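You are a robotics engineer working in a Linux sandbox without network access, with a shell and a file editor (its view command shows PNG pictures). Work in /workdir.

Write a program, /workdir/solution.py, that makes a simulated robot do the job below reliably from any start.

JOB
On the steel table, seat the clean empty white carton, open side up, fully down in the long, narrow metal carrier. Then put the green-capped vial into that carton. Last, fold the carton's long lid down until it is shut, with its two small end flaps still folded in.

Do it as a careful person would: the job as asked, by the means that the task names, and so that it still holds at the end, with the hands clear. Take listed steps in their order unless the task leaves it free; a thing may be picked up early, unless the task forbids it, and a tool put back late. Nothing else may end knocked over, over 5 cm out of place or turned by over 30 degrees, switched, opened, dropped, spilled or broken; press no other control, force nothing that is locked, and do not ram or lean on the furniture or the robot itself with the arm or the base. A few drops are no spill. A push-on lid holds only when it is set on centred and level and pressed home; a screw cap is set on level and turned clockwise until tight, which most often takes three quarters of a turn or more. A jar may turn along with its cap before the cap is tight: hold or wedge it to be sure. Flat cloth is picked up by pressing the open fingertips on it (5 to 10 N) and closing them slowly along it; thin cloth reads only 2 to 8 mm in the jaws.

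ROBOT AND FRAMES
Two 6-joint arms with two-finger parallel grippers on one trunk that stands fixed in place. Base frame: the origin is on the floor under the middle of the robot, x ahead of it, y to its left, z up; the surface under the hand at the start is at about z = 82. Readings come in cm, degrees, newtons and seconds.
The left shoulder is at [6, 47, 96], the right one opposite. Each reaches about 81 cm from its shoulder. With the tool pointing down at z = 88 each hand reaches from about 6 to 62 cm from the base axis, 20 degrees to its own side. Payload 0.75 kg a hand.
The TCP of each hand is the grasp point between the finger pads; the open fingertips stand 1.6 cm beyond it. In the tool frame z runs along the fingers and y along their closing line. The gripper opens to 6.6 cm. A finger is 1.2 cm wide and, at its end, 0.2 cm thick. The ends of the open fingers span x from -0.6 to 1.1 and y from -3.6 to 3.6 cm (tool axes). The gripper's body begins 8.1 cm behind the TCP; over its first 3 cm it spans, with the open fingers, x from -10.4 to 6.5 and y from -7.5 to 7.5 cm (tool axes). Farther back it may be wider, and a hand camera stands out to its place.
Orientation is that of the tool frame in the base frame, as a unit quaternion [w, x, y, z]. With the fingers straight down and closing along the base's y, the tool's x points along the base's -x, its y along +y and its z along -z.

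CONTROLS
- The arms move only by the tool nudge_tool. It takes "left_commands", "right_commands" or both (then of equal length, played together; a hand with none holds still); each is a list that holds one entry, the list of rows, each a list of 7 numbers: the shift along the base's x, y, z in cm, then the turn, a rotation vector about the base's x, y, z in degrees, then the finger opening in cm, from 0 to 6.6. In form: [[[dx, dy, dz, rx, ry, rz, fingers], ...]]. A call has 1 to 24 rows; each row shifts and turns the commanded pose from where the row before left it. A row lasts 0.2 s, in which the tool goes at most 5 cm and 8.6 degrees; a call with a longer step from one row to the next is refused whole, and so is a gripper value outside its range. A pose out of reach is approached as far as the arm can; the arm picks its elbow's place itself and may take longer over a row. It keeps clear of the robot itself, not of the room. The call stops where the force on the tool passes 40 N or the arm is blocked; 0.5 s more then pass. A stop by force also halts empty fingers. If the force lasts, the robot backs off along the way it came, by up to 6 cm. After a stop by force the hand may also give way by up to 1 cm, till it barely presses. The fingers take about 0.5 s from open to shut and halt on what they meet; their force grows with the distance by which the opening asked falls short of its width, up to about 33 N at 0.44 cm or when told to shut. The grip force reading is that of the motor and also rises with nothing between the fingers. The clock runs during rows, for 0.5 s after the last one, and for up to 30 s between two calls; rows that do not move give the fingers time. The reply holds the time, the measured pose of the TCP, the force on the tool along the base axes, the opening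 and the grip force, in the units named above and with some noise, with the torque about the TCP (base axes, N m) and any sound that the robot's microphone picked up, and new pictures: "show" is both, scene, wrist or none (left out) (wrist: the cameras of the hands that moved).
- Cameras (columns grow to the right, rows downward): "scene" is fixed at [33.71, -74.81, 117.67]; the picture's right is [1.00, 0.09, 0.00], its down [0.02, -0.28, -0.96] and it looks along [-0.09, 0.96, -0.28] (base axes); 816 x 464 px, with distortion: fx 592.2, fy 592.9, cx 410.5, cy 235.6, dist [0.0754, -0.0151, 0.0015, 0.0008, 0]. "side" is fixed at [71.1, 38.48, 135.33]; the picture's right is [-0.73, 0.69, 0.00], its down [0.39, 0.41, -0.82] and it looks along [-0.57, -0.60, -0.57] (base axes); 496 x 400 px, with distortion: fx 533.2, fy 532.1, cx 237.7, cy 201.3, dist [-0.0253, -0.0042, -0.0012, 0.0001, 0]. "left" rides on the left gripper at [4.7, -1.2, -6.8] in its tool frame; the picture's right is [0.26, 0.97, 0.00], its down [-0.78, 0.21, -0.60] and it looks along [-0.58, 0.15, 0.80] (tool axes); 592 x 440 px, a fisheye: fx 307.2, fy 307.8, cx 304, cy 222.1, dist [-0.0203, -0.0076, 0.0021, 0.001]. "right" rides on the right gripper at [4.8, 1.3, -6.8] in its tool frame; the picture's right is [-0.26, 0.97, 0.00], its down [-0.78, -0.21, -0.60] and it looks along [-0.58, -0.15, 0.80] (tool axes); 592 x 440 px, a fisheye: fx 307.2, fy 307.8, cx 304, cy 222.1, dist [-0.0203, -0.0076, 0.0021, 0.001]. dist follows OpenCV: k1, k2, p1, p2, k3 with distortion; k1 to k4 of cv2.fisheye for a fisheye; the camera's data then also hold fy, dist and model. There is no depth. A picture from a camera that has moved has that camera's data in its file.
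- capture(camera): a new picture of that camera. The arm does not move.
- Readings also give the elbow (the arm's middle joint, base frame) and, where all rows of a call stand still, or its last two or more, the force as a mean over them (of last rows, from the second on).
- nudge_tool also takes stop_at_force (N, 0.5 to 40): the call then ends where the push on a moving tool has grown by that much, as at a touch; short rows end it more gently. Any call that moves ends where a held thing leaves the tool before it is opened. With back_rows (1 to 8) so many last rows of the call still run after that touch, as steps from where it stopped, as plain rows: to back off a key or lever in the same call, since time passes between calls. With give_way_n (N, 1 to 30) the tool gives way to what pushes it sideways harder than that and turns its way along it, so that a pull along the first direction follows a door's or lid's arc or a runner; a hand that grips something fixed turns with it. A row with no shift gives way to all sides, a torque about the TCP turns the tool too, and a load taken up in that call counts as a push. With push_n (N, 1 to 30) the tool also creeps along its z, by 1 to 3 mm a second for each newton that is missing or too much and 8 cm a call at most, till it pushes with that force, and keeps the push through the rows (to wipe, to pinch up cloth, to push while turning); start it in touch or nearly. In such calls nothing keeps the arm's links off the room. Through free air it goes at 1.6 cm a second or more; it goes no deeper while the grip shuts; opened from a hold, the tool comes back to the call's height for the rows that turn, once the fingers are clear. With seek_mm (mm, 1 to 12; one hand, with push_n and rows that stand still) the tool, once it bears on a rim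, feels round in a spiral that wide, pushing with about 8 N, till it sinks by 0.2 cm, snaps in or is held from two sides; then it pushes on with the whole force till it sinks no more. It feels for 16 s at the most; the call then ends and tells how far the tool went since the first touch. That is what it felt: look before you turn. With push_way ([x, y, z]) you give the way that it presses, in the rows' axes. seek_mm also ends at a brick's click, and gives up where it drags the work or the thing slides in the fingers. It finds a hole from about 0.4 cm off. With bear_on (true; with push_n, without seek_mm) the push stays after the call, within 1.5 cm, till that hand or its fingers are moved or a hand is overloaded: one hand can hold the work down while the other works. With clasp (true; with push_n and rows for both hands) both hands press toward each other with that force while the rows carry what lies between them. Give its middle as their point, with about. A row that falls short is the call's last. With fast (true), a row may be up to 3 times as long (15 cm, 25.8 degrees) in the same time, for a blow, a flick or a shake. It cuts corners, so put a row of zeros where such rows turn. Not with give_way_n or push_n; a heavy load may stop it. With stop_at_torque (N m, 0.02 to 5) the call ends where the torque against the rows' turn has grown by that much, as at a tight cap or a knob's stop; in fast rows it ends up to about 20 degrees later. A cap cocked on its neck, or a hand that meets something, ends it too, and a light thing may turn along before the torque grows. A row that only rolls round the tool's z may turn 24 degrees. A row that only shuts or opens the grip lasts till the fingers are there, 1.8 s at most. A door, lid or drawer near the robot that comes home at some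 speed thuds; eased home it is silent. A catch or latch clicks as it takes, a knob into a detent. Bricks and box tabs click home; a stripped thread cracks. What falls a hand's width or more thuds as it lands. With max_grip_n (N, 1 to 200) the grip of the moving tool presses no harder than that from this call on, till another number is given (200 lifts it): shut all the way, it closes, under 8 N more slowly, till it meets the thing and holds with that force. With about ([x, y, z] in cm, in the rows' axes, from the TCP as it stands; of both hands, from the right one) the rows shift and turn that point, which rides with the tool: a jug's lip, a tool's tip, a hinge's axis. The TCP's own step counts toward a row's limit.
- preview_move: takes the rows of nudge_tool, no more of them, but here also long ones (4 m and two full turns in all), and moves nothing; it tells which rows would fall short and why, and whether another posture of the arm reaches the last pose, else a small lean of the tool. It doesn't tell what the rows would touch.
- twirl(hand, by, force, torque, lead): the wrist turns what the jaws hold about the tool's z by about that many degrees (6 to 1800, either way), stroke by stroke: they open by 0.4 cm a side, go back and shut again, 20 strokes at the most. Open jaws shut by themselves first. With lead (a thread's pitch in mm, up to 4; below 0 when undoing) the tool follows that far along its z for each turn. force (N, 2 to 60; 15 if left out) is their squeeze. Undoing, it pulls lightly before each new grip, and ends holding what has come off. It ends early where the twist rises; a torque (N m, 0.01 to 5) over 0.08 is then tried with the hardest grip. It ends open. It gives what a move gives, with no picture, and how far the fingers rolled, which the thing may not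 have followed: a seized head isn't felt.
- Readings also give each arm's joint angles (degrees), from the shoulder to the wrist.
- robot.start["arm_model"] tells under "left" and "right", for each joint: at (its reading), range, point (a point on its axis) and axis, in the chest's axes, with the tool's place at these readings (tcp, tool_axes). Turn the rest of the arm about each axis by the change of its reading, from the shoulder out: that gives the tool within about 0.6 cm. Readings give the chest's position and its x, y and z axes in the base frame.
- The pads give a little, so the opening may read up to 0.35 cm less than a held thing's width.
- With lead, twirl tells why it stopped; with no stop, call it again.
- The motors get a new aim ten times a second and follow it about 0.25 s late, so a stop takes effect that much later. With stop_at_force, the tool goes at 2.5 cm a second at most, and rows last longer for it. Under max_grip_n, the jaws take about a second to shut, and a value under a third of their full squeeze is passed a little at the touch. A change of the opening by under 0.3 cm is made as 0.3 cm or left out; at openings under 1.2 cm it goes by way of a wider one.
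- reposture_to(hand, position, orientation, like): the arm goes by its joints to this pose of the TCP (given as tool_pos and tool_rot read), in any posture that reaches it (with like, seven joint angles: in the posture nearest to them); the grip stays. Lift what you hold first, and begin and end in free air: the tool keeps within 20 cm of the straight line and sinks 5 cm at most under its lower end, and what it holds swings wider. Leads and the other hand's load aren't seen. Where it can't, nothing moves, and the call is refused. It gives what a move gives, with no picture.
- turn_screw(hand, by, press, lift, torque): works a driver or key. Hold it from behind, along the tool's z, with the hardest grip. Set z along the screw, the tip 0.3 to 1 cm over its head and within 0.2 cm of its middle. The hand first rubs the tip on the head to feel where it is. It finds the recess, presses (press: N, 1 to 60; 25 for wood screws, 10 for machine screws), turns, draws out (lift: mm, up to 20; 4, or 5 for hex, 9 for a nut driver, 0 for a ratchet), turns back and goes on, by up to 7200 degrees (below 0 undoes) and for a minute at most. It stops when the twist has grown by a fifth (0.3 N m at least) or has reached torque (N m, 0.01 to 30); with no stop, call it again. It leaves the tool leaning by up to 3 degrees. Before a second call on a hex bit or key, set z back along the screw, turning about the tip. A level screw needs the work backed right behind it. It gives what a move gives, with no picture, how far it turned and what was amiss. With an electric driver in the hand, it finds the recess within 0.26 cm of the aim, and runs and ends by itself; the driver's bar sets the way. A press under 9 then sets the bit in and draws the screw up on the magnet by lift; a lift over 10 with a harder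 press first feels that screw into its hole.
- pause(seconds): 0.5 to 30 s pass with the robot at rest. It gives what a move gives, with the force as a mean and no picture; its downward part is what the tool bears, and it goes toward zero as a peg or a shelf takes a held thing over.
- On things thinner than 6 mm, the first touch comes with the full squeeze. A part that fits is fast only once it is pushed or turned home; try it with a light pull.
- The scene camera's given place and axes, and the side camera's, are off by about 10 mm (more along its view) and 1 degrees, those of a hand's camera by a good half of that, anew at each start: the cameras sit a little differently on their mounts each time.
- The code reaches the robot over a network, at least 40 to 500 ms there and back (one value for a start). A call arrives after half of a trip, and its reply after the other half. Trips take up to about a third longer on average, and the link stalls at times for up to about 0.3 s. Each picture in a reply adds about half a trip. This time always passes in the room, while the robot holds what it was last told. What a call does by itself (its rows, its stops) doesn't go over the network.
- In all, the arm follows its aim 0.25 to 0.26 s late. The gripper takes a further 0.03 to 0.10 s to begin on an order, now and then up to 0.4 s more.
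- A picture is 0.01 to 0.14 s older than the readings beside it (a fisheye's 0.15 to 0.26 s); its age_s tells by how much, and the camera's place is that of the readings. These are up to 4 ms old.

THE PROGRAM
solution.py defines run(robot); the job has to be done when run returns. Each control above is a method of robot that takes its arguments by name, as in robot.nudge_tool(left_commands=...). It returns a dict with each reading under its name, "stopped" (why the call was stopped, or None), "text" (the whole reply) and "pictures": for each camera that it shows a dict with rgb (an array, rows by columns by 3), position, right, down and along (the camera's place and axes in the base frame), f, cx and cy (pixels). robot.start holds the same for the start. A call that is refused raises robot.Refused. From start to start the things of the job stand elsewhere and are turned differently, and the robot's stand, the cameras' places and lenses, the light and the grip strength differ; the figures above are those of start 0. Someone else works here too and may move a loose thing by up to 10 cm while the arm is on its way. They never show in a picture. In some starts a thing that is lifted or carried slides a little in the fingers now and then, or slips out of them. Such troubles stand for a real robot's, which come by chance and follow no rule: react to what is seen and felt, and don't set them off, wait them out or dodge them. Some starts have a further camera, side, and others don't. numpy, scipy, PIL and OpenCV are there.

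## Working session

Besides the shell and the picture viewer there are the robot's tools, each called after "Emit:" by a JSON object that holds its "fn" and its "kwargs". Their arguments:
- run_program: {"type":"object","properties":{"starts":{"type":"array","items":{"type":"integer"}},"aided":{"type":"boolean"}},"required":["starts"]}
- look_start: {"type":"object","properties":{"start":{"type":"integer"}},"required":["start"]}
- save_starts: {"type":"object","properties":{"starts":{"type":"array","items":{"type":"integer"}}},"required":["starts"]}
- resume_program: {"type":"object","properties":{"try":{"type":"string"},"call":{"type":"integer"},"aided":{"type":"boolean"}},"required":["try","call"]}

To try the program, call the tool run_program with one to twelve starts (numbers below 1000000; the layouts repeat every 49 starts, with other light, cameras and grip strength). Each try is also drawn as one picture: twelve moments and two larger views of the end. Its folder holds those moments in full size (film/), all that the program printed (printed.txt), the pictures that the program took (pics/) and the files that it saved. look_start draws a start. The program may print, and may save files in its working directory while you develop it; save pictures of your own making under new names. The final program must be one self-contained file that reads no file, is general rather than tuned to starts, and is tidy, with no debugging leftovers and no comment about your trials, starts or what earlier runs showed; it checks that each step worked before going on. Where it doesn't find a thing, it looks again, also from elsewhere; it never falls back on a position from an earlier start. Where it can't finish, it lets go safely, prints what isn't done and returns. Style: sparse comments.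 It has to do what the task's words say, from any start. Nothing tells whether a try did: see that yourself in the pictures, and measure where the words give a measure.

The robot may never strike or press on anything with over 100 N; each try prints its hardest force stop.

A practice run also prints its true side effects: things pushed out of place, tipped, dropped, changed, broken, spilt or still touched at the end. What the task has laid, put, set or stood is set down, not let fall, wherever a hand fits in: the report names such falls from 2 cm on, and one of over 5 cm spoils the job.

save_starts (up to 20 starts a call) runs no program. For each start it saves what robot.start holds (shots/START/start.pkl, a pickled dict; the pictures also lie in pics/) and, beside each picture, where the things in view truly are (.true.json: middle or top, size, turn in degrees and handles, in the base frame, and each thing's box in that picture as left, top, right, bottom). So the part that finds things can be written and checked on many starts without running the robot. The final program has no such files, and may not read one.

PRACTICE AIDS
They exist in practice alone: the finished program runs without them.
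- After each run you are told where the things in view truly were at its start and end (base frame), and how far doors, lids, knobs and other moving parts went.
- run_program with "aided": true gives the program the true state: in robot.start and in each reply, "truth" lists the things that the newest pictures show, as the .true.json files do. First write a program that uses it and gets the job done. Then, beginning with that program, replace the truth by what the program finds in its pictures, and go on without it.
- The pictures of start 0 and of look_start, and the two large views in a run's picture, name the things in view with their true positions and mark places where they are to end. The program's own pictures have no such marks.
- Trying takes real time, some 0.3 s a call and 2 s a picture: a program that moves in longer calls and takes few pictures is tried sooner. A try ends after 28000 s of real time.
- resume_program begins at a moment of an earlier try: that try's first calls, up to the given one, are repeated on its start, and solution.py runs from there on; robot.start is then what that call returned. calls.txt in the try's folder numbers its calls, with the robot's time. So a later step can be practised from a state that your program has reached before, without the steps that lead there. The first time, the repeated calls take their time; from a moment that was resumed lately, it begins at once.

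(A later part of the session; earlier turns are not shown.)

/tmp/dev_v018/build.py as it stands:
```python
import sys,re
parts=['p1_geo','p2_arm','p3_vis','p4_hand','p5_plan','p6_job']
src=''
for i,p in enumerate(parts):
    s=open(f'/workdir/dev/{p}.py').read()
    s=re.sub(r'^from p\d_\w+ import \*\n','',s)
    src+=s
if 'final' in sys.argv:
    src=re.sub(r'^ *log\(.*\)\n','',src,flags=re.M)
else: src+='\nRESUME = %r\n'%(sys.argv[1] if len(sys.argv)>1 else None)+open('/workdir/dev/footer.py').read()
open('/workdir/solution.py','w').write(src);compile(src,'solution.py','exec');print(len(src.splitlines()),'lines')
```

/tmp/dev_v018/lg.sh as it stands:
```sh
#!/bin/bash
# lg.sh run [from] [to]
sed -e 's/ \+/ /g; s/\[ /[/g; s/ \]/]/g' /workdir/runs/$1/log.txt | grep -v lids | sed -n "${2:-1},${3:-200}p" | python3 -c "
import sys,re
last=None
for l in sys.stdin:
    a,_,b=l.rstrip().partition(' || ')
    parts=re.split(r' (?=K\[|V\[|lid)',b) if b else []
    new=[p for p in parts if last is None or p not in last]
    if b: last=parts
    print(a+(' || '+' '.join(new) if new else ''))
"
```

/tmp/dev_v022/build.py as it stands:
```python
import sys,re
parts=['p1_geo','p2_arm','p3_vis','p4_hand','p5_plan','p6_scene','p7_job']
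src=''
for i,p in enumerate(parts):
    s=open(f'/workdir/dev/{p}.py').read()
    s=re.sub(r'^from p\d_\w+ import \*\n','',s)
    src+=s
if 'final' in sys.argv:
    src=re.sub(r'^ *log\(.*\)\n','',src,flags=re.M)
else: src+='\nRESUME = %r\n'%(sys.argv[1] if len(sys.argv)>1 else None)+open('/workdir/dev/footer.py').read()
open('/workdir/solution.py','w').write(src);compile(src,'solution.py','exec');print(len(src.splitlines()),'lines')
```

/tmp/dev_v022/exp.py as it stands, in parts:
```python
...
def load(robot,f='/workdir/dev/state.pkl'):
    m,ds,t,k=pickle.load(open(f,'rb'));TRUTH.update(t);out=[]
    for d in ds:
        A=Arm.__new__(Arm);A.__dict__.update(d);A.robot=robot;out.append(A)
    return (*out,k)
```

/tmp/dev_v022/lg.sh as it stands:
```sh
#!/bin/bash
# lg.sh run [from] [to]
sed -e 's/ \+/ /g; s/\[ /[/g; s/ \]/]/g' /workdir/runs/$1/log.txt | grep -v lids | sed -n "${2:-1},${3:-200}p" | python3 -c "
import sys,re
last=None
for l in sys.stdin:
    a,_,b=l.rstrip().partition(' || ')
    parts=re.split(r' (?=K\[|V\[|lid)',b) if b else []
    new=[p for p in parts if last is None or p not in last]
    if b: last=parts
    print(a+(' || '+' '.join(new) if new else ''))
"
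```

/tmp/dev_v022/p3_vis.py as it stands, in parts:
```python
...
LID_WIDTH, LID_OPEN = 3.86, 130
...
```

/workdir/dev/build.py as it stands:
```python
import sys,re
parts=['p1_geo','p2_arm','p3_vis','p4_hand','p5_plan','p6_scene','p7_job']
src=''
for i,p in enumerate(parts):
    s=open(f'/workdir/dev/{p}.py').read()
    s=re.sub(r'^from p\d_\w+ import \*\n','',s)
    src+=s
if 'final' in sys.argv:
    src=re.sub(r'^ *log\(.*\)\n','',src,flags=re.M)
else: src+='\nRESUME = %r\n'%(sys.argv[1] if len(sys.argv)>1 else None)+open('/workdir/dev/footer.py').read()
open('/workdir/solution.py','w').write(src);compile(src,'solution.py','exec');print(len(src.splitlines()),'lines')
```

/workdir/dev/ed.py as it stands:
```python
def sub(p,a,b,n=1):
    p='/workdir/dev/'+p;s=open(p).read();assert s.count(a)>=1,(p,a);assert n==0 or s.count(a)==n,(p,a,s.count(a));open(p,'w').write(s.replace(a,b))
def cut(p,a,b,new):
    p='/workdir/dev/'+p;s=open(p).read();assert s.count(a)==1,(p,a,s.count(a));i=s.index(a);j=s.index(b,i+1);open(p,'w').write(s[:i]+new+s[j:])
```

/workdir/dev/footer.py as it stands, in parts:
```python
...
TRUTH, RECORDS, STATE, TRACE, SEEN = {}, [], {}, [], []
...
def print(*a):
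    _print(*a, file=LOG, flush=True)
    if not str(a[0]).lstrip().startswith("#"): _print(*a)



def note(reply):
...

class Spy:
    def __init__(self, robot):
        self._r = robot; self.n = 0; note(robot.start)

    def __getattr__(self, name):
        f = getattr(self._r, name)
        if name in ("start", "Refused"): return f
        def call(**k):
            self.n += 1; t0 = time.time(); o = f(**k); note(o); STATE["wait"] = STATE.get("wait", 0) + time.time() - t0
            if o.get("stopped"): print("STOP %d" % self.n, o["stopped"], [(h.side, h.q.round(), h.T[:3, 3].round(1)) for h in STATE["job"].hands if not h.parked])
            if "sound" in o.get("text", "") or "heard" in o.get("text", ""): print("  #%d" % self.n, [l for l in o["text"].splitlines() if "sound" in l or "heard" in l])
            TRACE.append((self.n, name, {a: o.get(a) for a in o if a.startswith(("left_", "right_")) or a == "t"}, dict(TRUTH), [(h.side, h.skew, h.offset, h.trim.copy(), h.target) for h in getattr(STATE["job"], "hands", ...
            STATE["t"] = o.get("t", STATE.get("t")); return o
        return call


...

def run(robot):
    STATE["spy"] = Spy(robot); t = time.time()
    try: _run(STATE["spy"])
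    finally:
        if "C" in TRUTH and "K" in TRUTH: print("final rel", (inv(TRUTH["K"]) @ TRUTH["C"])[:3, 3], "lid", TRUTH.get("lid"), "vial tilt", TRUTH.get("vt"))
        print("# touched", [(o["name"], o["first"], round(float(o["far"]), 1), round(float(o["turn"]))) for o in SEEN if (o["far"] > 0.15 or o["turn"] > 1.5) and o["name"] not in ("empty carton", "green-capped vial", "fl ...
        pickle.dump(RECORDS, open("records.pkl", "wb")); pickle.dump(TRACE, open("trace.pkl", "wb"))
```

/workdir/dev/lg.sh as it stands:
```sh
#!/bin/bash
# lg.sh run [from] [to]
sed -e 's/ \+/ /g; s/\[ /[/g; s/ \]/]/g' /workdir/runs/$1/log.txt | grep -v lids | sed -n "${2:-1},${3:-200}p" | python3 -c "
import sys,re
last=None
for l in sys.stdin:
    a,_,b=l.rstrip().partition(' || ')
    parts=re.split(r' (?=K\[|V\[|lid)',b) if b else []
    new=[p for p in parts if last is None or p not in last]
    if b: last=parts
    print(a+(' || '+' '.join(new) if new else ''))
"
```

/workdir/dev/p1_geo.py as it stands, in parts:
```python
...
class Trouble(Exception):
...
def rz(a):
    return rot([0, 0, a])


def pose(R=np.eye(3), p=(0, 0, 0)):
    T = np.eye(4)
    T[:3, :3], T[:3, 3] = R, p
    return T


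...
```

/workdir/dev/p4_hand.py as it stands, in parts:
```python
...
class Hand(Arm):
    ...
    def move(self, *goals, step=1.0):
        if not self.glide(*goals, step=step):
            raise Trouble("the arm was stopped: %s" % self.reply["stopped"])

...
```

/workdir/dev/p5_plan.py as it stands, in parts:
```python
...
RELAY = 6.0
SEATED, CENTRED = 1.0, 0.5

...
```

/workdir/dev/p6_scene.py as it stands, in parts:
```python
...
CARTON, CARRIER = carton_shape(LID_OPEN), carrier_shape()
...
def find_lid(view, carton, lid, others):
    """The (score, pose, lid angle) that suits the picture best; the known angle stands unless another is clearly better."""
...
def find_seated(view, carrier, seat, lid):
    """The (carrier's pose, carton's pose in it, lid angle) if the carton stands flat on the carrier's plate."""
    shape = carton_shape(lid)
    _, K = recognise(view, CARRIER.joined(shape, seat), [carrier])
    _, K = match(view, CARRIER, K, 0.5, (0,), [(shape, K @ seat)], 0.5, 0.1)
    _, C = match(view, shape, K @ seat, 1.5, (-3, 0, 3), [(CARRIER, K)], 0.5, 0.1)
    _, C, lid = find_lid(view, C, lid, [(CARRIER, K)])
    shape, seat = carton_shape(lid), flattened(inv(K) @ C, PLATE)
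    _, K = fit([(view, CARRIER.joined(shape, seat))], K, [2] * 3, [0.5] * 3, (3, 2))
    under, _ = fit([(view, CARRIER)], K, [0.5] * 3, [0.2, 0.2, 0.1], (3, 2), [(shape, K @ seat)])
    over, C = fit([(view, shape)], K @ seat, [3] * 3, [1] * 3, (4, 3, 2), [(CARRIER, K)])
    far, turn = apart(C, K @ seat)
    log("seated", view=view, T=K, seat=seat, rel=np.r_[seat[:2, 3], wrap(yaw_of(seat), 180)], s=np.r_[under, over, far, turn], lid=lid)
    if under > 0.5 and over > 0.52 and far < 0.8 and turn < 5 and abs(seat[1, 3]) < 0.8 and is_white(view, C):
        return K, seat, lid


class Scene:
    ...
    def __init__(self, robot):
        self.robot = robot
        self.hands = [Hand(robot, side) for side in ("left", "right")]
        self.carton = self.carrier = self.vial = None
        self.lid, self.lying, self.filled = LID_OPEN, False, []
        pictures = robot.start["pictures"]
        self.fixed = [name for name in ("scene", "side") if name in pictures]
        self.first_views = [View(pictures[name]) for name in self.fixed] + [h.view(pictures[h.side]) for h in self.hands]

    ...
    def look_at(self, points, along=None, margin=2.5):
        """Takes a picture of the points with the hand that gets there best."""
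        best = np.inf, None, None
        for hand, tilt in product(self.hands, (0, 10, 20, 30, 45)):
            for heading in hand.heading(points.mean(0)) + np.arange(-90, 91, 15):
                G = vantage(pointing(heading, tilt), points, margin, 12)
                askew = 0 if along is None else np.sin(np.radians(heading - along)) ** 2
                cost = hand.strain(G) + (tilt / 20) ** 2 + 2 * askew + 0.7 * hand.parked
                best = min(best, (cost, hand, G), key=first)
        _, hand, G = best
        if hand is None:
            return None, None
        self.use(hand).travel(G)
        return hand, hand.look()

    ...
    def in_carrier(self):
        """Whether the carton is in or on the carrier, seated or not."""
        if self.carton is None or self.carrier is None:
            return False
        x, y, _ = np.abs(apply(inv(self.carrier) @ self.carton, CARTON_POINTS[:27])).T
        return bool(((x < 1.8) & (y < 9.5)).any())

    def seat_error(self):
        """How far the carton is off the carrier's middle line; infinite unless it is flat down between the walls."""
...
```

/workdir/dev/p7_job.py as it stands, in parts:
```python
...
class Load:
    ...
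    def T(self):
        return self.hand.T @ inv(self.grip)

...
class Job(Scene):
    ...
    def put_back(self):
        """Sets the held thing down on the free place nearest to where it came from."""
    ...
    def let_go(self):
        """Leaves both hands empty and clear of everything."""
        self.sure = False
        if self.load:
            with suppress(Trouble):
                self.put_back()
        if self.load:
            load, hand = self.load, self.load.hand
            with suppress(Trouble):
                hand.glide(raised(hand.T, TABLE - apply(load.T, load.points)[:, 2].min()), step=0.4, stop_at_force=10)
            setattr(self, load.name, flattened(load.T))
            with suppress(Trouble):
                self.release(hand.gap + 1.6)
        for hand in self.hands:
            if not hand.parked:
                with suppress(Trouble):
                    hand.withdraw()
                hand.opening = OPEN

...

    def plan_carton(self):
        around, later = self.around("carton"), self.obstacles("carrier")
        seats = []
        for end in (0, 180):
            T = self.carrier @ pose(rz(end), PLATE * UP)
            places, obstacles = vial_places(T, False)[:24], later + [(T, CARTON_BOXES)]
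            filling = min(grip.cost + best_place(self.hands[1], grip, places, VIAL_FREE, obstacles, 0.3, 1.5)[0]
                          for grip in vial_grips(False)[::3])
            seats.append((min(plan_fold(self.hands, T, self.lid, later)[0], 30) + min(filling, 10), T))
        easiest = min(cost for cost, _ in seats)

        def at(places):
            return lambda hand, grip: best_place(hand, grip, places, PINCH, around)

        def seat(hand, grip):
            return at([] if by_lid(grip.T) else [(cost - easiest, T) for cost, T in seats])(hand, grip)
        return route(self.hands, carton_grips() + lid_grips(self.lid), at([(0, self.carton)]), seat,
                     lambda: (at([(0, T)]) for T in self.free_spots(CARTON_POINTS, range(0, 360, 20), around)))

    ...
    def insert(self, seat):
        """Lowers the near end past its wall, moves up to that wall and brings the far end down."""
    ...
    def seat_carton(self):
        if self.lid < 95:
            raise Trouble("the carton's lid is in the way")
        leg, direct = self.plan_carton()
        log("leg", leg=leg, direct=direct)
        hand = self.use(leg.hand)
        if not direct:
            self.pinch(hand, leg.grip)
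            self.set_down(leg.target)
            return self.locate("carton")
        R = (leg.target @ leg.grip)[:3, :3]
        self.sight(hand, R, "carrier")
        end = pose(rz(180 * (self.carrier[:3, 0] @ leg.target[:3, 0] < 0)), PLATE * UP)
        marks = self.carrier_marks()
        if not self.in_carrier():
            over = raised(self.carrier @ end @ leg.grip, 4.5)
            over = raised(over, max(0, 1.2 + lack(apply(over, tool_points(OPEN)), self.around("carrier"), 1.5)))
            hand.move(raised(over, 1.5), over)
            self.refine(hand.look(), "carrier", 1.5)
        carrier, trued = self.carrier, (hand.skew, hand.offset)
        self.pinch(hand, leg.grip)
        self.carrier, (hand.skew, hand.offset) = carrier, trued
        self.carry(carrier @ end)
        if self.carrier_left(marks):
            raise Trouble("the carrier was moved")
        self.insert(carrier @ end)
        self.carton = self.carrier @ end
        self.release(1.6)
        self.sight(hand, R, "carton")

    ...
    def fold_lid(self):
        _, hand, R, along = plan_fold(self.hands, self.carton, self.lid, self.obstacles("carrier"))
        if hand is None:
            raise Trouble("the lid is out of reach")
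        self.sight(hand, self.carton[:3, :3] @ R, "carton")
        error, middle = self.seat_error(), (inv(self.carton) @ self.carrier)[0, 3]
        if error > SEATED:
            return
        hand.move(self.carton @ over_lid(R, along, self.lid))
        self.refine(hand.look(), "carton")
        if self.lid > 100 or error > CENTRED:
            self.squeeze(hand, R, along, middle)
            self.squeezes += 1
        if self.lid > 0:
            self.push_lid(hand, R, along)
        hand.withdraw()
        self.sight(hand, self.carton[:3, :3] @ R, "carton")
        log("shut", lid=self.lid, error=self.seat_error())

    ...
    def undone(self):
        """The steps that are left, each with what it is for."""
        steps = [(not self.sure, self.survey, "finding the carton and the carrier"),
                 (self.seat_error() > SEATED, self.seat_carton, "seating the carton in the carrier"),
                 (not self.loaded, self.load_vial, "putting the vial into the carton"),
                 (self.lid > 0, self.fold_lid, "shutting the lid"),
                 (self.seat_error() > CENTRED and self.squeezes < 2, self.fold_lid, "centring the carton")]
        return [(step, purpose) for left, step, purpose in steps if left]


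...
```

```bash
cd /workdir/dev; cat > /tmp/e2.py <<'E'
import sys; sys.path.insert(0,'/workdir/dev')
from ed import *
sub('p6_scene.py','''    _, C, lid = find_lid(view, C, lid, [(CARRIER, K)])
''','''    found = [find_lid(view, C, lid, [(CARRIER, K)])]
    if abs(found[0][2] - lid) > 20:
        found.append(find_lid(view, C @ pose(rz(180)), lid, [(CARRIER, K)]))
    _, C, lid = max(found, key=first)
''')
sub('p6_scene.py','''        self.lid, self.lying, self.filled = LID_OPEN, False, []
''','''        self.lid, self.lying, self.filled, self.setbacks = LID_OPEN, False, [], 0
''')
sub('p6_scene.py','''        """Takes a picture of the points with the hand that gets there best."""
        best = np.inf, None, None
''','''        """Takes a picture of the points with the hand that gets there best, from another side after each setback."""
        best, aside = (np.inf, None, None), (0, 25, -25)[self.setbacks % 3]
''')
sub('p6_scene.py','np.radians(heading - along)) ** 2','np.radians(heading - along - aside)) ** 2')
sub('p7_job.py','''        self.sure = False
        if self.load:
            with suppress(Trouble):
                self.put_back()''','''        self.sure, self.setbacks = False, self.setbacks + 1
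        if self.load:
            with suppress(Trouble):
                self.put_back()''')
sub('p7_job.py','''        if self.lid < 95:
            raise Trouble("the carton's lid is in the way")
''','''        self.check_open()
''',2)
sub('p7_job.py','''    def plan_carton(self):''','''    def check_open(self):
        if self.lid < 95:
            self.lid = LID_OPEN
            raise Trouble("the carton's lid seems to be in the way")

    def plan_carton(self):''')
sub('p5_plan.py','SEATED, CENTRED = 1.0, 0.5','CENTRED, SEATED, WITHIN_SQUEEZE = 0.5, 1.0, 2.5')
sub('p7_job.py','''        if error > SEATED:
            return
        hand.move(self.carton @ over_lid''','''        if error > WITHIN_SQUEEZE:
            return
        hand.move(self.carton @ over_lid''')
cut('p7_job.py','        steps = [(not self.sure','        return [(step, purpose)','''        error = self.seat_error()
        steps = [(not self.sure, self.survey, "finding the carton and the carrier"),
                 (error > (WITHIN_SQUEEZE if self.loaded else SEATED), self.seat_carton, "seating the carton in the carrier"),
                 (not self.loaded, self.load_vial, "putting the vial into the carton"),
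                 (self.lid > 0, self.fold_lid, "shutting the lid"),
                 (error > (CENTRED if self.squeezes < 2 else SEATED), self.fold_lid, "centring the carton")]
''')
sub('footer.py','''            self.n += 1; t0 = time.time(); o = f(**k); note(o)''','''            self.n += 1; t0 = time.time(); o = inject(name, f, k); note(o)''')
sub('footer.py','''class Spy:''','''def inject(name, f, k):
    job = STATE.get("job"); load = getattr(job, "load", None)
    if name == "nudge_tool" and load is not None and INJECT and INJECT[0][0] == "drop" and INJECT[0][1] == load.name:
        key = load.hand.side + "_commands"; rows = k[key][0]
        if any(any(r[:6]) for r in rows):
            STATE["count"] = STATE.get("count", 0) + 1
            if STATE["count"] >= INJECT[0][2]:
                j = max(1, int(len(rows) * INJECT[0][3])); w = load.hand.gap + 0.7
                extra = [r[:6] + [w] for r in rows[j:j + 3]]
                o = f(**{key: [rows[:j][-20:] + extra + [[0] * 6 + [w]] * (3 - len(extra))]})
                o = f(**{key: [[[0] * 7] * 3]}); o["stopped"] = "the held thing left the tool (injected)"
                INJECT.pop(0); STATE["count"] = 0
                return o
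    return f(**k)


class Spy:''')
sub('footer.py','''def run(robot):
    STATE["spy"]''','''def _moving(f, tag):
    def g(self, *a, **k):
        while INJECT and INJECT[0][0] == "move" and INJECT[0][1] == tag and (len(INJECT[0]) < 5 or INJECT[0][4] in a):
            _, _, name, by = INJECT.pop(0)[:4]; T = getattr(self, name); D = pose(p=[by[0], by[1], 0]) @ T @ pose(rz(by[2])) @ inv(T)
            if self.in_carrier() and name != "vial": self.carton, self.carrier = D @ self.carton, D @ self.carrier
            else: setattr(self, name, D @ T)
            if tag == "carrier_left": a = ([(s, D @ M) for s, M in a[0]],)
            print("INJECTED", tag, name, by)
        return f(self, *a, **k)
    return g
for _n in ("locate", "sight", "pinch", "grasp_vial", "locate_vial", "carrier_left", "refine", "squeeze"): setattr(Job, _n, _moving(getattr(Job, _n), _n))


def run(robot):
    STATE["spy"]''')
sub('build.py',"""else: src+='\\nRESUME = %r\\n'%(sys.argv[1] if len(sys.argv)>1 else None)""","""else: src+='\\nINJECT = %s\\nRESUME = %r\\n'%(os.environ.get('INJECT','[]'),sys.argv[1] if len(sys.argv)>1 else None)""")
sub('build.py','import sys,re','import sys,re,os')
E
python /tmp/e2.py; cd ..; INJECT='[("drop","carton",2,0.5),("drop","vial",2,0.5)]' python dev/build.py
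```

```text
1884 lines
```

Emit:
{"fn": "run_program", "kwargs": {"starts": [164,3,24,26], "aided": true}}

```text
start 164: the program ran to its end; ended at 308 s after 233 calls; force stops 0; side effects: none; picture: runs/026_start164/film.png
truly, at the start (base frame, cm): empty carton middle [32.6, 21.6, 84.0], turned 162.0 degrees; carton carrier top [32.6, 4.7, 82.4], turned 88.0 degrees; green-capped vial middle [27.9, -13.8, 83.7], turned -90.0 degrees; empty carton top [32.6, 21.6, 82.2], turned 162.0 degrees; carton lid middle [29.6, 22.6, 87.6], turned to 130.3 degrees (shut 0.0, open 165.0); start button middle [50.7, -50.5, 88.2], slid to -0.0 (shut 0.0, open 0.4); stop button middle [50.7, -57.4, 88.2], slid to -0.0 (shut 0.0, open 0.4); capless vial middle [51.9, -39.8, 84.1], turned -40.0 degrees; power switch middle [58.7, -50.5, 88.8], turned to 90.0 degrees (shut 0.0, open 90.0); sample box lid middle [49.7, 45.0, 86.8], turned to -0.0 degrees (shut 0.0, open 115.0); reject tray middle [50.9, -38.5, 84.2], turned -93.0 degrees; lane feed button middle [50.7, -64.2, 88.2], slid to -0.0 (shut 0.0, open 0.4); speed dial middle [58.7, -57.4, 88.8], turned to 45.0 degrees (shut 0.0, open 90.0); capless vial middle [53.9, -36.8, 84.1], turned -90.0 degrees; carton lid middle [50.9, 53.2, 87.7], turned to 125.0 degrees (shut 0.0, open 165.0); front dust flap middle [44.5, 56.1, 87.3], turned to 112.0 degrees (shut 0.0, open 150.0)
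truly, at the end (base frame, cm): empty carton middle [32.7, 4.6, 84.4], turned 88.0 degrees; carton carrier top [32.7, 4.7, 82.4], turned 88.0 degrees; green-capped vial middle [32.6, 4.2, 84.3], turned -53.0 degrees; empty carton top [32.7, 4.6, 82.6], turned 88.0 degrees; carton lid middle [32.7, 4.6, 86.6], turned to -0.0 degrees (shut 0.0, open 165.0); front dust flap middle [43.5, 22.0, 87.3], turned to 112.0 degrees (shut 0.0, open 150.0); sample box lid middle [49.7, 45.0, 86.8], turned to -0.0 degrees (shut 0.0, open 115.0); front dust flap middle [44.5, 56.1, 87.3], turned to 112.0 degrees (shut 0.0, open 150.0); start button middle [50.7, -50.5, 88.2], slid to -0.0 (shut 0.0, open 0.4); reject tray middle [50.9, -38.5, 84.2], turned -93.0 degrees; packed vial middle [45.5, 23.0, 84.1], turned 153.0 degrees; capless vial middle [51.9, -39.8, 84.1], turned -40.0 degrees; lidded sample box middle [49.9, 45.0, 84.3], turned -94.0 degrees; packed vial middle [45.7, 21.3, 84.1], turned -75.0 degrees; carton lid middle [50.9, 53.2, 87.7], turned to 125.0 degrees (shut 0.0, open 165.0); packed vial middle [47.6, 23.2, 84.1], turned 81.0 degrees
truly, parts that move: carton lid turns from 0 (shut) to 165 (open) degrees: 130.3 at the start, 130.3 to 130.3 on the way, 130.3 at the end; start button slides from 0 (shut) to 4 (open) mm: -0 at the start, -0 to -0 on the way, -0 at the end; stop button slides from 0 (shut) to 4 (open) mm: -0 at the start, -0 to -0 on the way, -0 at the end; power switch turns from 0 (shut) to 90 (open) degrees: 90 at the start, 90 to 90 on the way, 90 at the end; sample box lid turns from 0 (shut) to 115 (open) degrees: -0 at the start, -0 to -0 on the way, -0 at the end; lane feed button slides from 0 (shut) to 4 (open) mm: -0 at the start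, -0 to -0 on the way, -0 at the end; speed dial turns from 0 (shut) to 90 (open) degrees: 45 at the start, 45 to 45 on the way, 45 at the end; carton lid turns from 0 (shut) to 165 (open) degrees: 125 at the start, 125 to 125 on the way, 125 at the end
STOP 43 the held thing left the tool (injected) [('left', array([ 39.,  11., 110.,   5.,  57., -72.]), array([34.5, 22.1, 88.7]))]
Trouble in seating the carton in the carrier: the arm was stopped: the held thing left the tool (injected).
STOP 134 the held thing left the tool (injected) [('right', array([ 57.,   9., 115.,  -3.,  44.,  -2.]), array([ 28. , -14.2,  88.7]))]
Trouble in putting the vial into the carton: the arm was stopped: the held thing left the tool (injected).
The carton is seated, holds the vial and is shut.
final rel [-0.1  -0.    0.35] lid -0.0 vial tilt 0

start 3: the program ran to its end; ended at 350 s after 220 calls; force stops 0; side effects: none; picture: runs/026_start3/film.png
truly, at the start (base frame, cm): empty carton middle [37.2, 13.8, 84.0], turned -115.0 degrees; carton carrier top [37.2, -3.7, 82.4], turned -131.0 degrees; green-capped vial middle [39.4, -18.8, 83.7], turned -90.0 degrees; empty carton top [37.2, 13.8, 82.2], turned -115.0 degrees; carton lid middle [35.9, 11.0, 87.6], turned to 130.3 degrees (shut 0.0, open 165.0); front dust flap middle [33.1, 15.6, 86.1], turned to -0.0 degrees (shut 0.0, open 150.0); rear dust flap middle [41.3, 11.9, 86.1], turned to -0.0 degrees (shut 0.0, open 150.0); carton carrier middle [37.2, -3.7, 83.8], turned -131.0 degrees; front dust flap middle [55.0, 17.0, 87.3], turned to 112.0 degrees (shut 0.0, open 150.0); flip-off cap middle [39.4, -18.8, 85.6], turned -90.0 degrees; packed vial middle [57.0, 18.0, 84.1], turned 153.0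 degrees; packed vial middle [57.2, 16.3, 84.1], turned -75.0 degrees; packed vial middle [59.1, 18.2, 84.1], turned 81.0 degrees; carton lid middle [61.6, 14.5, 87.7], turned to 125.0 degrees (shut 0.0, open 165.0); packed vial middle [59.3, 16.5, 84.1], turned -37.0 degrees; packed vial middle [61.3, 18.3, 84.1], turned 39.0 degrees
truly, at the end (base frame, cm): empty carton middle [37.2, -3.5, 84.4], turned -131.0 degrees; carton carrier top [37.1, -3.6, 82.4], turned -131.0 degrees; green-capped vial middle [37.2, -3.4, 84.3], turned -100.0 degrees; empty carton top [37.2, -3.5, 82.6], turned -131.0 degrees; carton lid middle [37.2, -3.5, 86.6], turned to -0.0 degrees (shut 0.0, open 165.0); sample box lid middle [61.2, 40.0, 86.8], turned to -0.0 degrees (shut 0.0, open 115.0); rear dust flap middle [40.6, -6.6, 86.5], turned to -0.0 degrees (shut 0.0, open 150.0); front dust flap middle [55.0, 17.0, 87.3], turned to 112.0 degrees (shut 0.0, open 150.0); flip-off cap middle [37.2, -3.4, 86.2], turned -100.0 degrees; lidded sample box middle [61.4, 40.0, 84.3], turned -94.0 degrees; start button middle [60.7, -55.5, 88.2], slid to -0.0 (shut 0.0, open 0.4); carton drawer middle [43.7, 26.4, 70.0], slid to 0.0 (shut 0.0, open 30.0); reject tray middle [62.4, -43.5, 84.2], turned -93.0 degrees; packed vial middle [57.0, 18.0, 84.1], turned 153.0 degrees; vial rack middle [62.4, -32.5, 82.9], turned -90.0 degrees; front dust flap middle [33.8, -0.6, 86.5], turned to -0.0 degrees (shut 0.0, open 150.0)
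truly, parts that move: carton lid turns from 0 (shut) to 165 (open) degrees: 130.3 at the start, 130.3 to 130.3 on the way, 130.3 at the end; front dust flap turns from 0 (shut) to 150 (open) degrees: -0 at the start, -0 to -0 on the way, -0 at the end; rear dust flap turns from 0 (shut) to 150 (open) degrees: -0 at the start, -0 to -0 on the way, -0 at the end; front dust flap turns from 0 (shut) to 150 (open) degrees: 112 at the start, 112 to 112 on the way, 112 at the end; carton lid turns from 0 (shut) to 165 (open) degrees: 125 at the start, 125 to 125 on the way, 125 at the end; sample box lid turns from 0 (shut) to 115 (open) degrees: -0 at the start, -0 to -0 on the way, -0 at the end; tool drawer slides from 0 (shut) to 300 (open) mm: 0 at the start, 0 to 0 on the way, 0 at the end; carton lid turns from 0 (shut) to 165 (open) degrees: 125 at the start, 125 to 125 on the way, 125 at the end
STOP 43 the held thing left the tool (injected) [('left', array([ 48.,  13., 108.,  -7.,  44.,  27.]), array([36.6, 15.7, 88.9]))]
Trouble in seating the carton in the carrier: the arm was stopped: the held thing left the tool (injected).
STOP 132 the held thing left the tool (injected) [('right', array([40., 26., 88., -3., 72., -4.]), array([ 39.9, -19.3,  88.4]))]
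Trouble in putting the vial into the carton: the arm was stopped: the held thing left the tool (injected).
The carton is seated, holds the vial and is shut.
final rel [-0.14  0.01  0.35] lid -0.0 vial tilt 0

start 24: the program ran to its end; ended at 303 s after 207 calls; force stops 0; side effects: none; picture: runs/026_start24/film.png
truly, at the start (base frame, cm): empty carton middle [39.0, 1.6, 84.0], turned 78.0 degrees; carton carrier top [30.6, -10.4, 82.4], turned 69.0 degrees; green-capped vial middle [31.1, -18.8, 83.7], turned -90.0 degrees; empty carton top [39.0, 1.6, 82.2], turned 78.0 degrees; carton lid middle [39.6, 4.6, 87.6], turned to 130.3 degrees (shut 0.0, open 165.0); flip-off cap middle [31.1, -18.8, 85.6], turned -90.0 degrees; rear dust flap middle [34.6, 2.6, 86.1], turned to -0.0 degrees (shut 0.0, open 150.0); carton carrier middle [30.6, -10.4, 83.8], turned 69.0 degrees; front dust flap middle [46.7, 17.0, 87.3], turned to 112.0 degrees (shut 0.0, open 150.0); front dust flap middle [43.4, 0.7, 86.1], turned to -0.0 degrees (shut 0.0, open 150.0); packed vial middle [48.9, 16.3, 84.1], turned -75.0 degrees; packed vial middle [48.7, 18.0, 84.1], turned 153.0 degrees; carton lid middle [53.3, 14.5, 87.7], turned to 125.0 degrees (shut 0.0, open 165.0); packed vial middle [51.0, 16.5, 84.1], turned -37.0 degrees; packed vial middle [50.8, 18.2, 84.1], turned 81.0 degrees; packed vial middle [53.1, 16.6, 84.1], turned 126.0 degrees
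truly, at the end (base frame, cm): empty carton middle [30.6, -10.3, 84.4], turned 69.0 degrees; carton carrier top [30.5, -10.3, 82.4], turned 69.0 degrees; green-capped vial middle [30.6, -10.1, 84.3], turned -74.0 degrees; empty carton top [30.6, -10.3, 82.6], turned 69.0 degrees; carton lid middle [30.6, -10.3, 86.6], turned to -0.0 degrees (shut 0.0, open 165.0); front dust flap middle [47.7, 51.1, 87.3], turned to 112.0 degrees (shut 0.0, open 150.0); sample box lid middle [52.9, 40.0, 86.8], turned to -0.0 degrees (shut 0.0, open 115.0); carton lid middle [54.1, 48.2, 87.7], turned to 125.0 degrees (shut 0.0, open 165.0); start button middle [50.7, -55.5, 88.2], slid to -0.0 (shut 0.0, open 0.4); lidded sample box middle [53.1, 40.0, 84.3], turned -94.0 degrees; front dust flap middle [46.7, 17.0, 87.3], turned to 112.0 degrees (shut 0.0, open 150.0); front dust flap middle [34.8, -11.9, 86.5], turned to -0.0 degrees (shut 0.0, open 150.0); flip-off cap middle [30.6, -10.1, 86.2], turned -74.0 degrees; reject tray middle [54.0, -43.5, 84.2], turned -93.0 degrees; capless vial middle [55.0, -44.8, 84.1], turned -40.0 degrees; vial rack middle [54.1, -32.5, 82.9], turned -90.0 degrees
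truly, parts that move: carton lid turns from 0 (shut) to 165 (open) degrees: 130.3 at the start, 130.3 to 130.3 on the way, 130.3 at the end; rear dust flap turns from 0 (shut) to 150 (open) degrees: -0 at the start, -0 to -0 on the way, -0 at the end; front dust flap turns from 0 (shut) to 150 (open) degrees: 112 at the start, 112 to 112 on the way, 112 at the end; front dust flap turns from 0 (shut) to 150 (open) degrees: -0 at the start, -0 to -0 on the way, -0 at the end; carton lid turns from 0 (shut) to 165 (open) degrees: 125 at the start, 125 to 125 on the way, 125 at the end; front dust flap turns from 0 (shut) to 150 (open) degrees: 112 at the start, 112 to 112 on the way, 112 at the end; sample box lid turns from 0 (shut) to 115 (open) degrees: -0 at the start, -0 to -0 on the way, -0 at the end; carton lid turns from 0 (shut) to 165 (open) degrees: 125 at the start, 125 to 125 on the way, 125 at the end
STOP 50 the held thing left the tool (injected) [('right', array([ 63.,  43.,  58., -18.,  73.,  80.]), array([37.2,  0.5, 89. ]))]
Trouble in seating the carton in the carrier: the arm was stopped: the held thing left the tool (injected).
STOP 129 the held thing left the tool (injected) [('right', array([ 48.,  12., 110.,   1.,  57.,   3.]), array([ 31.1, -18.3,  88.3]))]
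Trouble in putting the vial into the carton: the arm was stopped: the held thing left the tool (injected).
The carton is seated, holds the vial and is shut.
final rel [ 0.04 -0.09  0.35] lid -0.0 vial tilt 0

start 26: the program ran to its end; ended at 348 s after 216 calls; force stops 0; side effects: none; picture: runs/026_start26/film.png
truly, at the start (base frame, cm): empty carton middle [33.1, 10.7, 84.0], turned -41.0 degrees; carton carrier top [44.7, -16.3, 82.4], turned -8.0 degrees; green-capped vial middle [32.9, -23.8, 83.7], turned -90.0 degrees; empty carton top [33.1, 10.7, 82.2], turned -41.0 degrees; carton lid middle [35.4, 8.6, 87.6], turned to 130.3 degrees (shut 0.0, open 165.0); rear dust flap middle [36.1, 14.0, 86.1], turned to -0.0 degrees (shut 0.0, open 150.0); front dust flap middle [30.2, 7.3, 86.1], turned to -0.0 degrees (shut 0.0, open 150.0); front dust flap middle [48.5, 12.0, 87.3], turned to 112.0 degrees (shut 0.0, open 150.0); flip-off cap middle [32.9, -23.8, 85.6], turned -90.0 degrees; packed vial middle [50.5, 13.0, 84.1], turned 153.0 degrees; packed vial middle [50.7, 11.3, 84.1], turned -75.0 degrees; packed vial middle [52.6, 13.2, 84.1], turned 81.0 degrees; carton lid middle [55.1, 9.5, 87.7], turned to 125.0 degrees (shut 0.0, open 165.0); packed vial middle [52.8, 11.5, 84.1], turned -37.0 degrees; packed vial middle [54.8, 13.3, 84.1], turned 39.0 degrees; packed vial middle [54.9, 11.6, 84.1], turned 126.0 degrees
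truly, at the end (base frame, cm): empty carton middle [44.7, -16.5, 84.4], turned -7.0 degrees; carton carrier top [44.7, -16.6, 82.4], turned -8.0 degrees; green-capped vial middle [44.9, -16.5, 84.3], turned -163.0 degrees; empty carton top [44.7, -16.5, 82.6], turned -7.0 degrees; carton lid middle [44.7, -16.5, 86.6], turned to -0.0 degrees (shut 0.0, open 165.0); front dust flap middle [44.2, -20.9, 86.5], turned to -0.0 degrees (shut 0.0, open 150.0); flip-off cap middle [44.9, -16.5, 86.2], turned -163.0 degrees; carton carrier middle [44.7, -16.6, 83.8], turned -8.0 degrees; vial rack middle [55.9, -37.5, 82.9], turned -90.0 degrees; rear dust flap middle [45.3, -12.0, 86.5], turned to -0.0 degrees (shut 0.0, open 150.0); front dust flap middle [48.5, 12.0, 87.3], turned to 112.0 degrees (shut 0.0, open 150.0); reject tray middle [55.9, -48.5, 84.2], turned -93.0 degrees; capless vial middle [56.9, -49.8, 84.1], turned -40.0 degrees; capless vial middle [58.9, -46.8, 84.1], turned -90.0 degrees; transparent box middle [56.9, -23.1, 84.7], turned -90.0 degrees; packed vial middle [50.5, 13.0, 84.1], turned 153.0 degrees
truly, parts that move: carton lid turns from 0 (shut) to 165 (open) degrees: 130.3 at the start, 130.3 to 130.3 on the way, 130.3 at the end; rear dust flap turns from 0 (shut) to 150 (open) degrees: -0 at the start, -0 to -0 on the way, -0 at the end; front dust flap turns from 0 (shut) to 150 (open) degrees: -0 at the start, -0 to -0 on the way, -0 at the end; front dust flap turns from 0 (shut) to 150 (open) degrees: 112 at the start, 112 to 112 on the way, 112 at the end; carton lid turns from 0 (shut) to 165 (open) degrees: 125 at the start, 125 to 125 on the way, 125 at the end; sample box lid turns from 0 (shut) to 115 (open) degrees: -0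 at the start, -0 to -0 on the way, -0 at the end; carton lid turns from 0 (shut) to 165 (open) degrees: 130.3 at the start, -0 to 139.6 on the way, -0 at the end; tool drawer slides from 0 (shut) to 300 (open) mm: 0 at the start, 0 to 0 on the way, 0 at the end
STOP 49 the held thing left the tool (injected) [('right', array([ 70.,  43.,  61., -15.,  49.,  30.]), array([31.2, 11. , 88.7]))]
Trouble in seating the carton in the carrier: the arm was stopped: the held thing left the tool (injected).
STOP 131 the held thing left the tool (injected) [('right', array([ 41.,   9., 113.,  -0.,  59.,  -5.]), array([ 33.2, -23.8,  88.9]))]
Trouble in putting the vial into the carton: the arm was stopped: the held thing left the tool (injected).
The carton is seated, holds the vial and is shut.
final rel [-0.01  0.1   0.35] lid -0.0 vial tilt 0
```

```bash
cd /workdir; for s in 164 3 24 26; do echo == $s; bash dev/lg.sh 026_start$s | grep -A7 "STOP" | cut -c1-170; done
```

```text
== 164
STOP 43 the held thing left the tool (injected) [('left', array([39., 11., 110., 5., 57., -72.]), array([34.5, 22.1, 88.7]))]
Trouble in seating the carton in the carrier: the arm was stopped: the held thing left the tool (injected).
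#45 held gap 0.00 score=0.3 slip=[1.47 0.57 21.48] || C[32.6 16.1 82.] y-170 t0 lid138.8
#45 holding gap 0.00
#46 STEP survey
#52 recognise K [32.4 4.5 82.2] y88 t1.0 score=0.75
#57 recognise C [32.5 16.3 81.7] y-169 t1.6 score=0.85 lid=140
#57 STEP seat_carton
--
STOP 134 the held thing left the tool (injected) [('right', array([57., 9., 115., -3., 44., -2.]), array([28. , -14.2, 88.7]))]
Trouble in putting the vial into the carton: the arm was stopped: the held thing left the tool (injected).
#136 holding gap 0.00 || V[29.3 -7.3 83.7] t0
#137 STEP survey
#146 seated [32.2 4.5 81.9] y89 t1.0 rel=[-0.11 -0.07 -0.83] s=[0.62 0.83 0.05 0.28] lid=140
#149 seated [32.4 4.5 82.] y89 t0.3 rel=[-0.04 -0.1 -0.72] s=[0.62 0.83 0.09 0.3] lid=140
#149 STEP load_vial
#154 vial cap=[29.15 -7.51 85.69]
== 3
STOP 43 the held thing left the tool (injected) [('left', array([48., 13., 108., -7., 44., 27.]), array([36.6, 15.7, 88.9]))]
Trouble in seating the carton in the carrier: the arm was stopped: the held thing left the tool (injected).
#45 held gap 0.00 score=0.41 slip=[2.02 0.8 11.79] || C[37.3 8. 82.] y-119 t0 lid136.7
#45 holding gap 0.00
#46 STEP survey
#53 recognise K [36.2 -4.7 81.7] y-132 t2.6 score=0.71
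#56 recognise C [36.3 5.5 82.1] y-120 t1.5 score=0.49 lid=105
#59 recognise C [37.4 7.1 81.9] y-121 t2.7 score=0.76 lid=140
--
STOP 132 the held thing left the tool (injected) [('right', array([40., 26., 88., -3., 72., -4.]), array([39.9, -19.3, 88.4]))]
Trouble in putting the vial into the carton: the arm was stopped: the held thing left the tool (injected).
#134 holding gap 0.00 || V[38.6 -14.8 83.7] t0
#134 STEP survey
#140 seated [38. -3.9 82.3] y-134 t0.3 rel=[0.13 0.2 -0.67] s=[0.78 0.81 0.02 0.07] lid=140
#143 seated [38.2 -4. 82.] y-134 t0.5 rel=[0.26 0.24 -0.07] s=[0.7 0.83 0.02 0.23] lid=140
#143 STEP load_vial
#148 vial cap=[39.21 -15.31 85.04]
== 24
STOP 50 the held thing left the tool (injected) [('right', array([63., 43., 58., -18., 73., 80.]), array([37.2, 0.5, 89.]))]
Trouble in seating the carton in the carrier: the arm was stopped: the held thing left the tool (injected).
#52 held gap 0.00 score=0.43 slip=[0.5 -1.14 3.99] || C[35.8 -2.4 82.] y75 t0 lid136.7
#52 holding gap 0.00
#53 STEP survey
#59 recognise K [30.4 -10.4 82.] y66 t2.1 score=0.71
#62 recognise C [29.4 -9. 83.2] y67 t5.5 score=0.62 lid=35
#65 recognise C [35.3 -1.8 82.3] y73 t1.4 score=0.79 lid=135
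--
STOP 129 the held thing left the tool (injected) [('right', array([48., 12., 110., 1., 57., 3.]), array([31.1, -18.3, 88.3]))]
Trouble in putting the vial into the carton: the arm was stopped: the held thing left the tool (injected).
#131 holding gap 0.07 || V[31. -15.4 83.7] t0
#132 STEP survey
#138 seated [30.1 -10. 82.] y66 t1.9 rel=[-0.02 0.02 -0.26] s=[0.76 0.86 0.01 0.23] lid=135
#141 seated [30.3 -9.6 82.] y66 t0.1 rel=[-0.04 0. -0.27] s=[0.79 0.86 0.01 0.22] lid=135
#141 STEP load_vial
#146 vial cap=[30.5 -14.63 85.34]
== 26
STOP 49 the held thing left the tool (injected) [('right', array([70., 43., 61., -15., 49., 30.]), array([31.2, 11. , 88.7]))]
Trouble in seating the carton in the carrier: the arm was stopped: the held thing left the tool (injected).
#51 held gap 0.00 score=0.28 slip=[1.65 1.34 24.67] || C[37.6 0.7 82.] y-29 t0 lid138.8
#51 holding gap 0.00
#52 STEP survey
#58 recognise K [45.6 -16.4 82.1] y-9 t1.4 score=0.85
#63 recognise C [38.1 0.7 81.9] y-31 t1.0 score=0.8 lid=140
#63 STEP seat_carton
--
STOP 131 the held thing left the tool (injected) [('right', array([41., 9., 113., -0., 59., -5.]), array([33.2, -23.8, 88.9]))]
Trouble in putting the vial into the carton: the arm was stopped: the held thing left the tool (injected).
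#133 holding gap 0.00 || V[38.1 -20.7 83.7] t0
#134 STEP survey
#140 seated [45.2 -16.9 81.7] y-10 t2.0 rel=[0.21 0.3 0.25] s=[0.69 0.85 0.01 0.1] lid=140
#143 seated [44.7 -16.9 82.1] y-10 t1.0 rel=[0.16 0.27 0.27] s=[0.71 0.83 0.2 1.58] lid=140
#143 STEP load_vial
#146 vial cap=[37.96 -20.74 85.83]
```

```bash
cd /workdir/dev; cat > /tmp/e3.py <<'E'
import sys; sys.path.insert(0,'/workdir/dev')
from ed import *
sub('footer.py','''                extra = [r[:6] + [w] for r in rows[j:j + 3]]
''','''                extra = [r[:6] + [w] for r in rows[j:j + 3]]
                if len(INJECT[0]) > 4:
                    a = (load.hand.T[:3, :3] @ np.array(INJECT[0][4]) / 6).tolist(); b = [-x for x in a]
                    f(**{key: [rows[:j][-16:] + [[0, 0, 0, *a, 0]] * 6]})
                    f(**{key: [[[0] * 6 + [w]] * 3 + [[0, 0, 0, *b, w]] * 6]})
                    o = f(**{key: [[[0] * 7] * 3]}); o["stopped"] = "the held thing left the tool (injected)"
                    INJECT.pop(0); STATE["count"] = 0
                    return o
''')
E
python /tmp/e3.py; cd ..; INJECT='[("move","pinch","carton",(4,-5,25)),("move","carrier_left","carrier",(-3,4,15)),("drop","vial",2,0.2,(0,40,0))]' python dev/build.py
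```

```text
1891 lines
```

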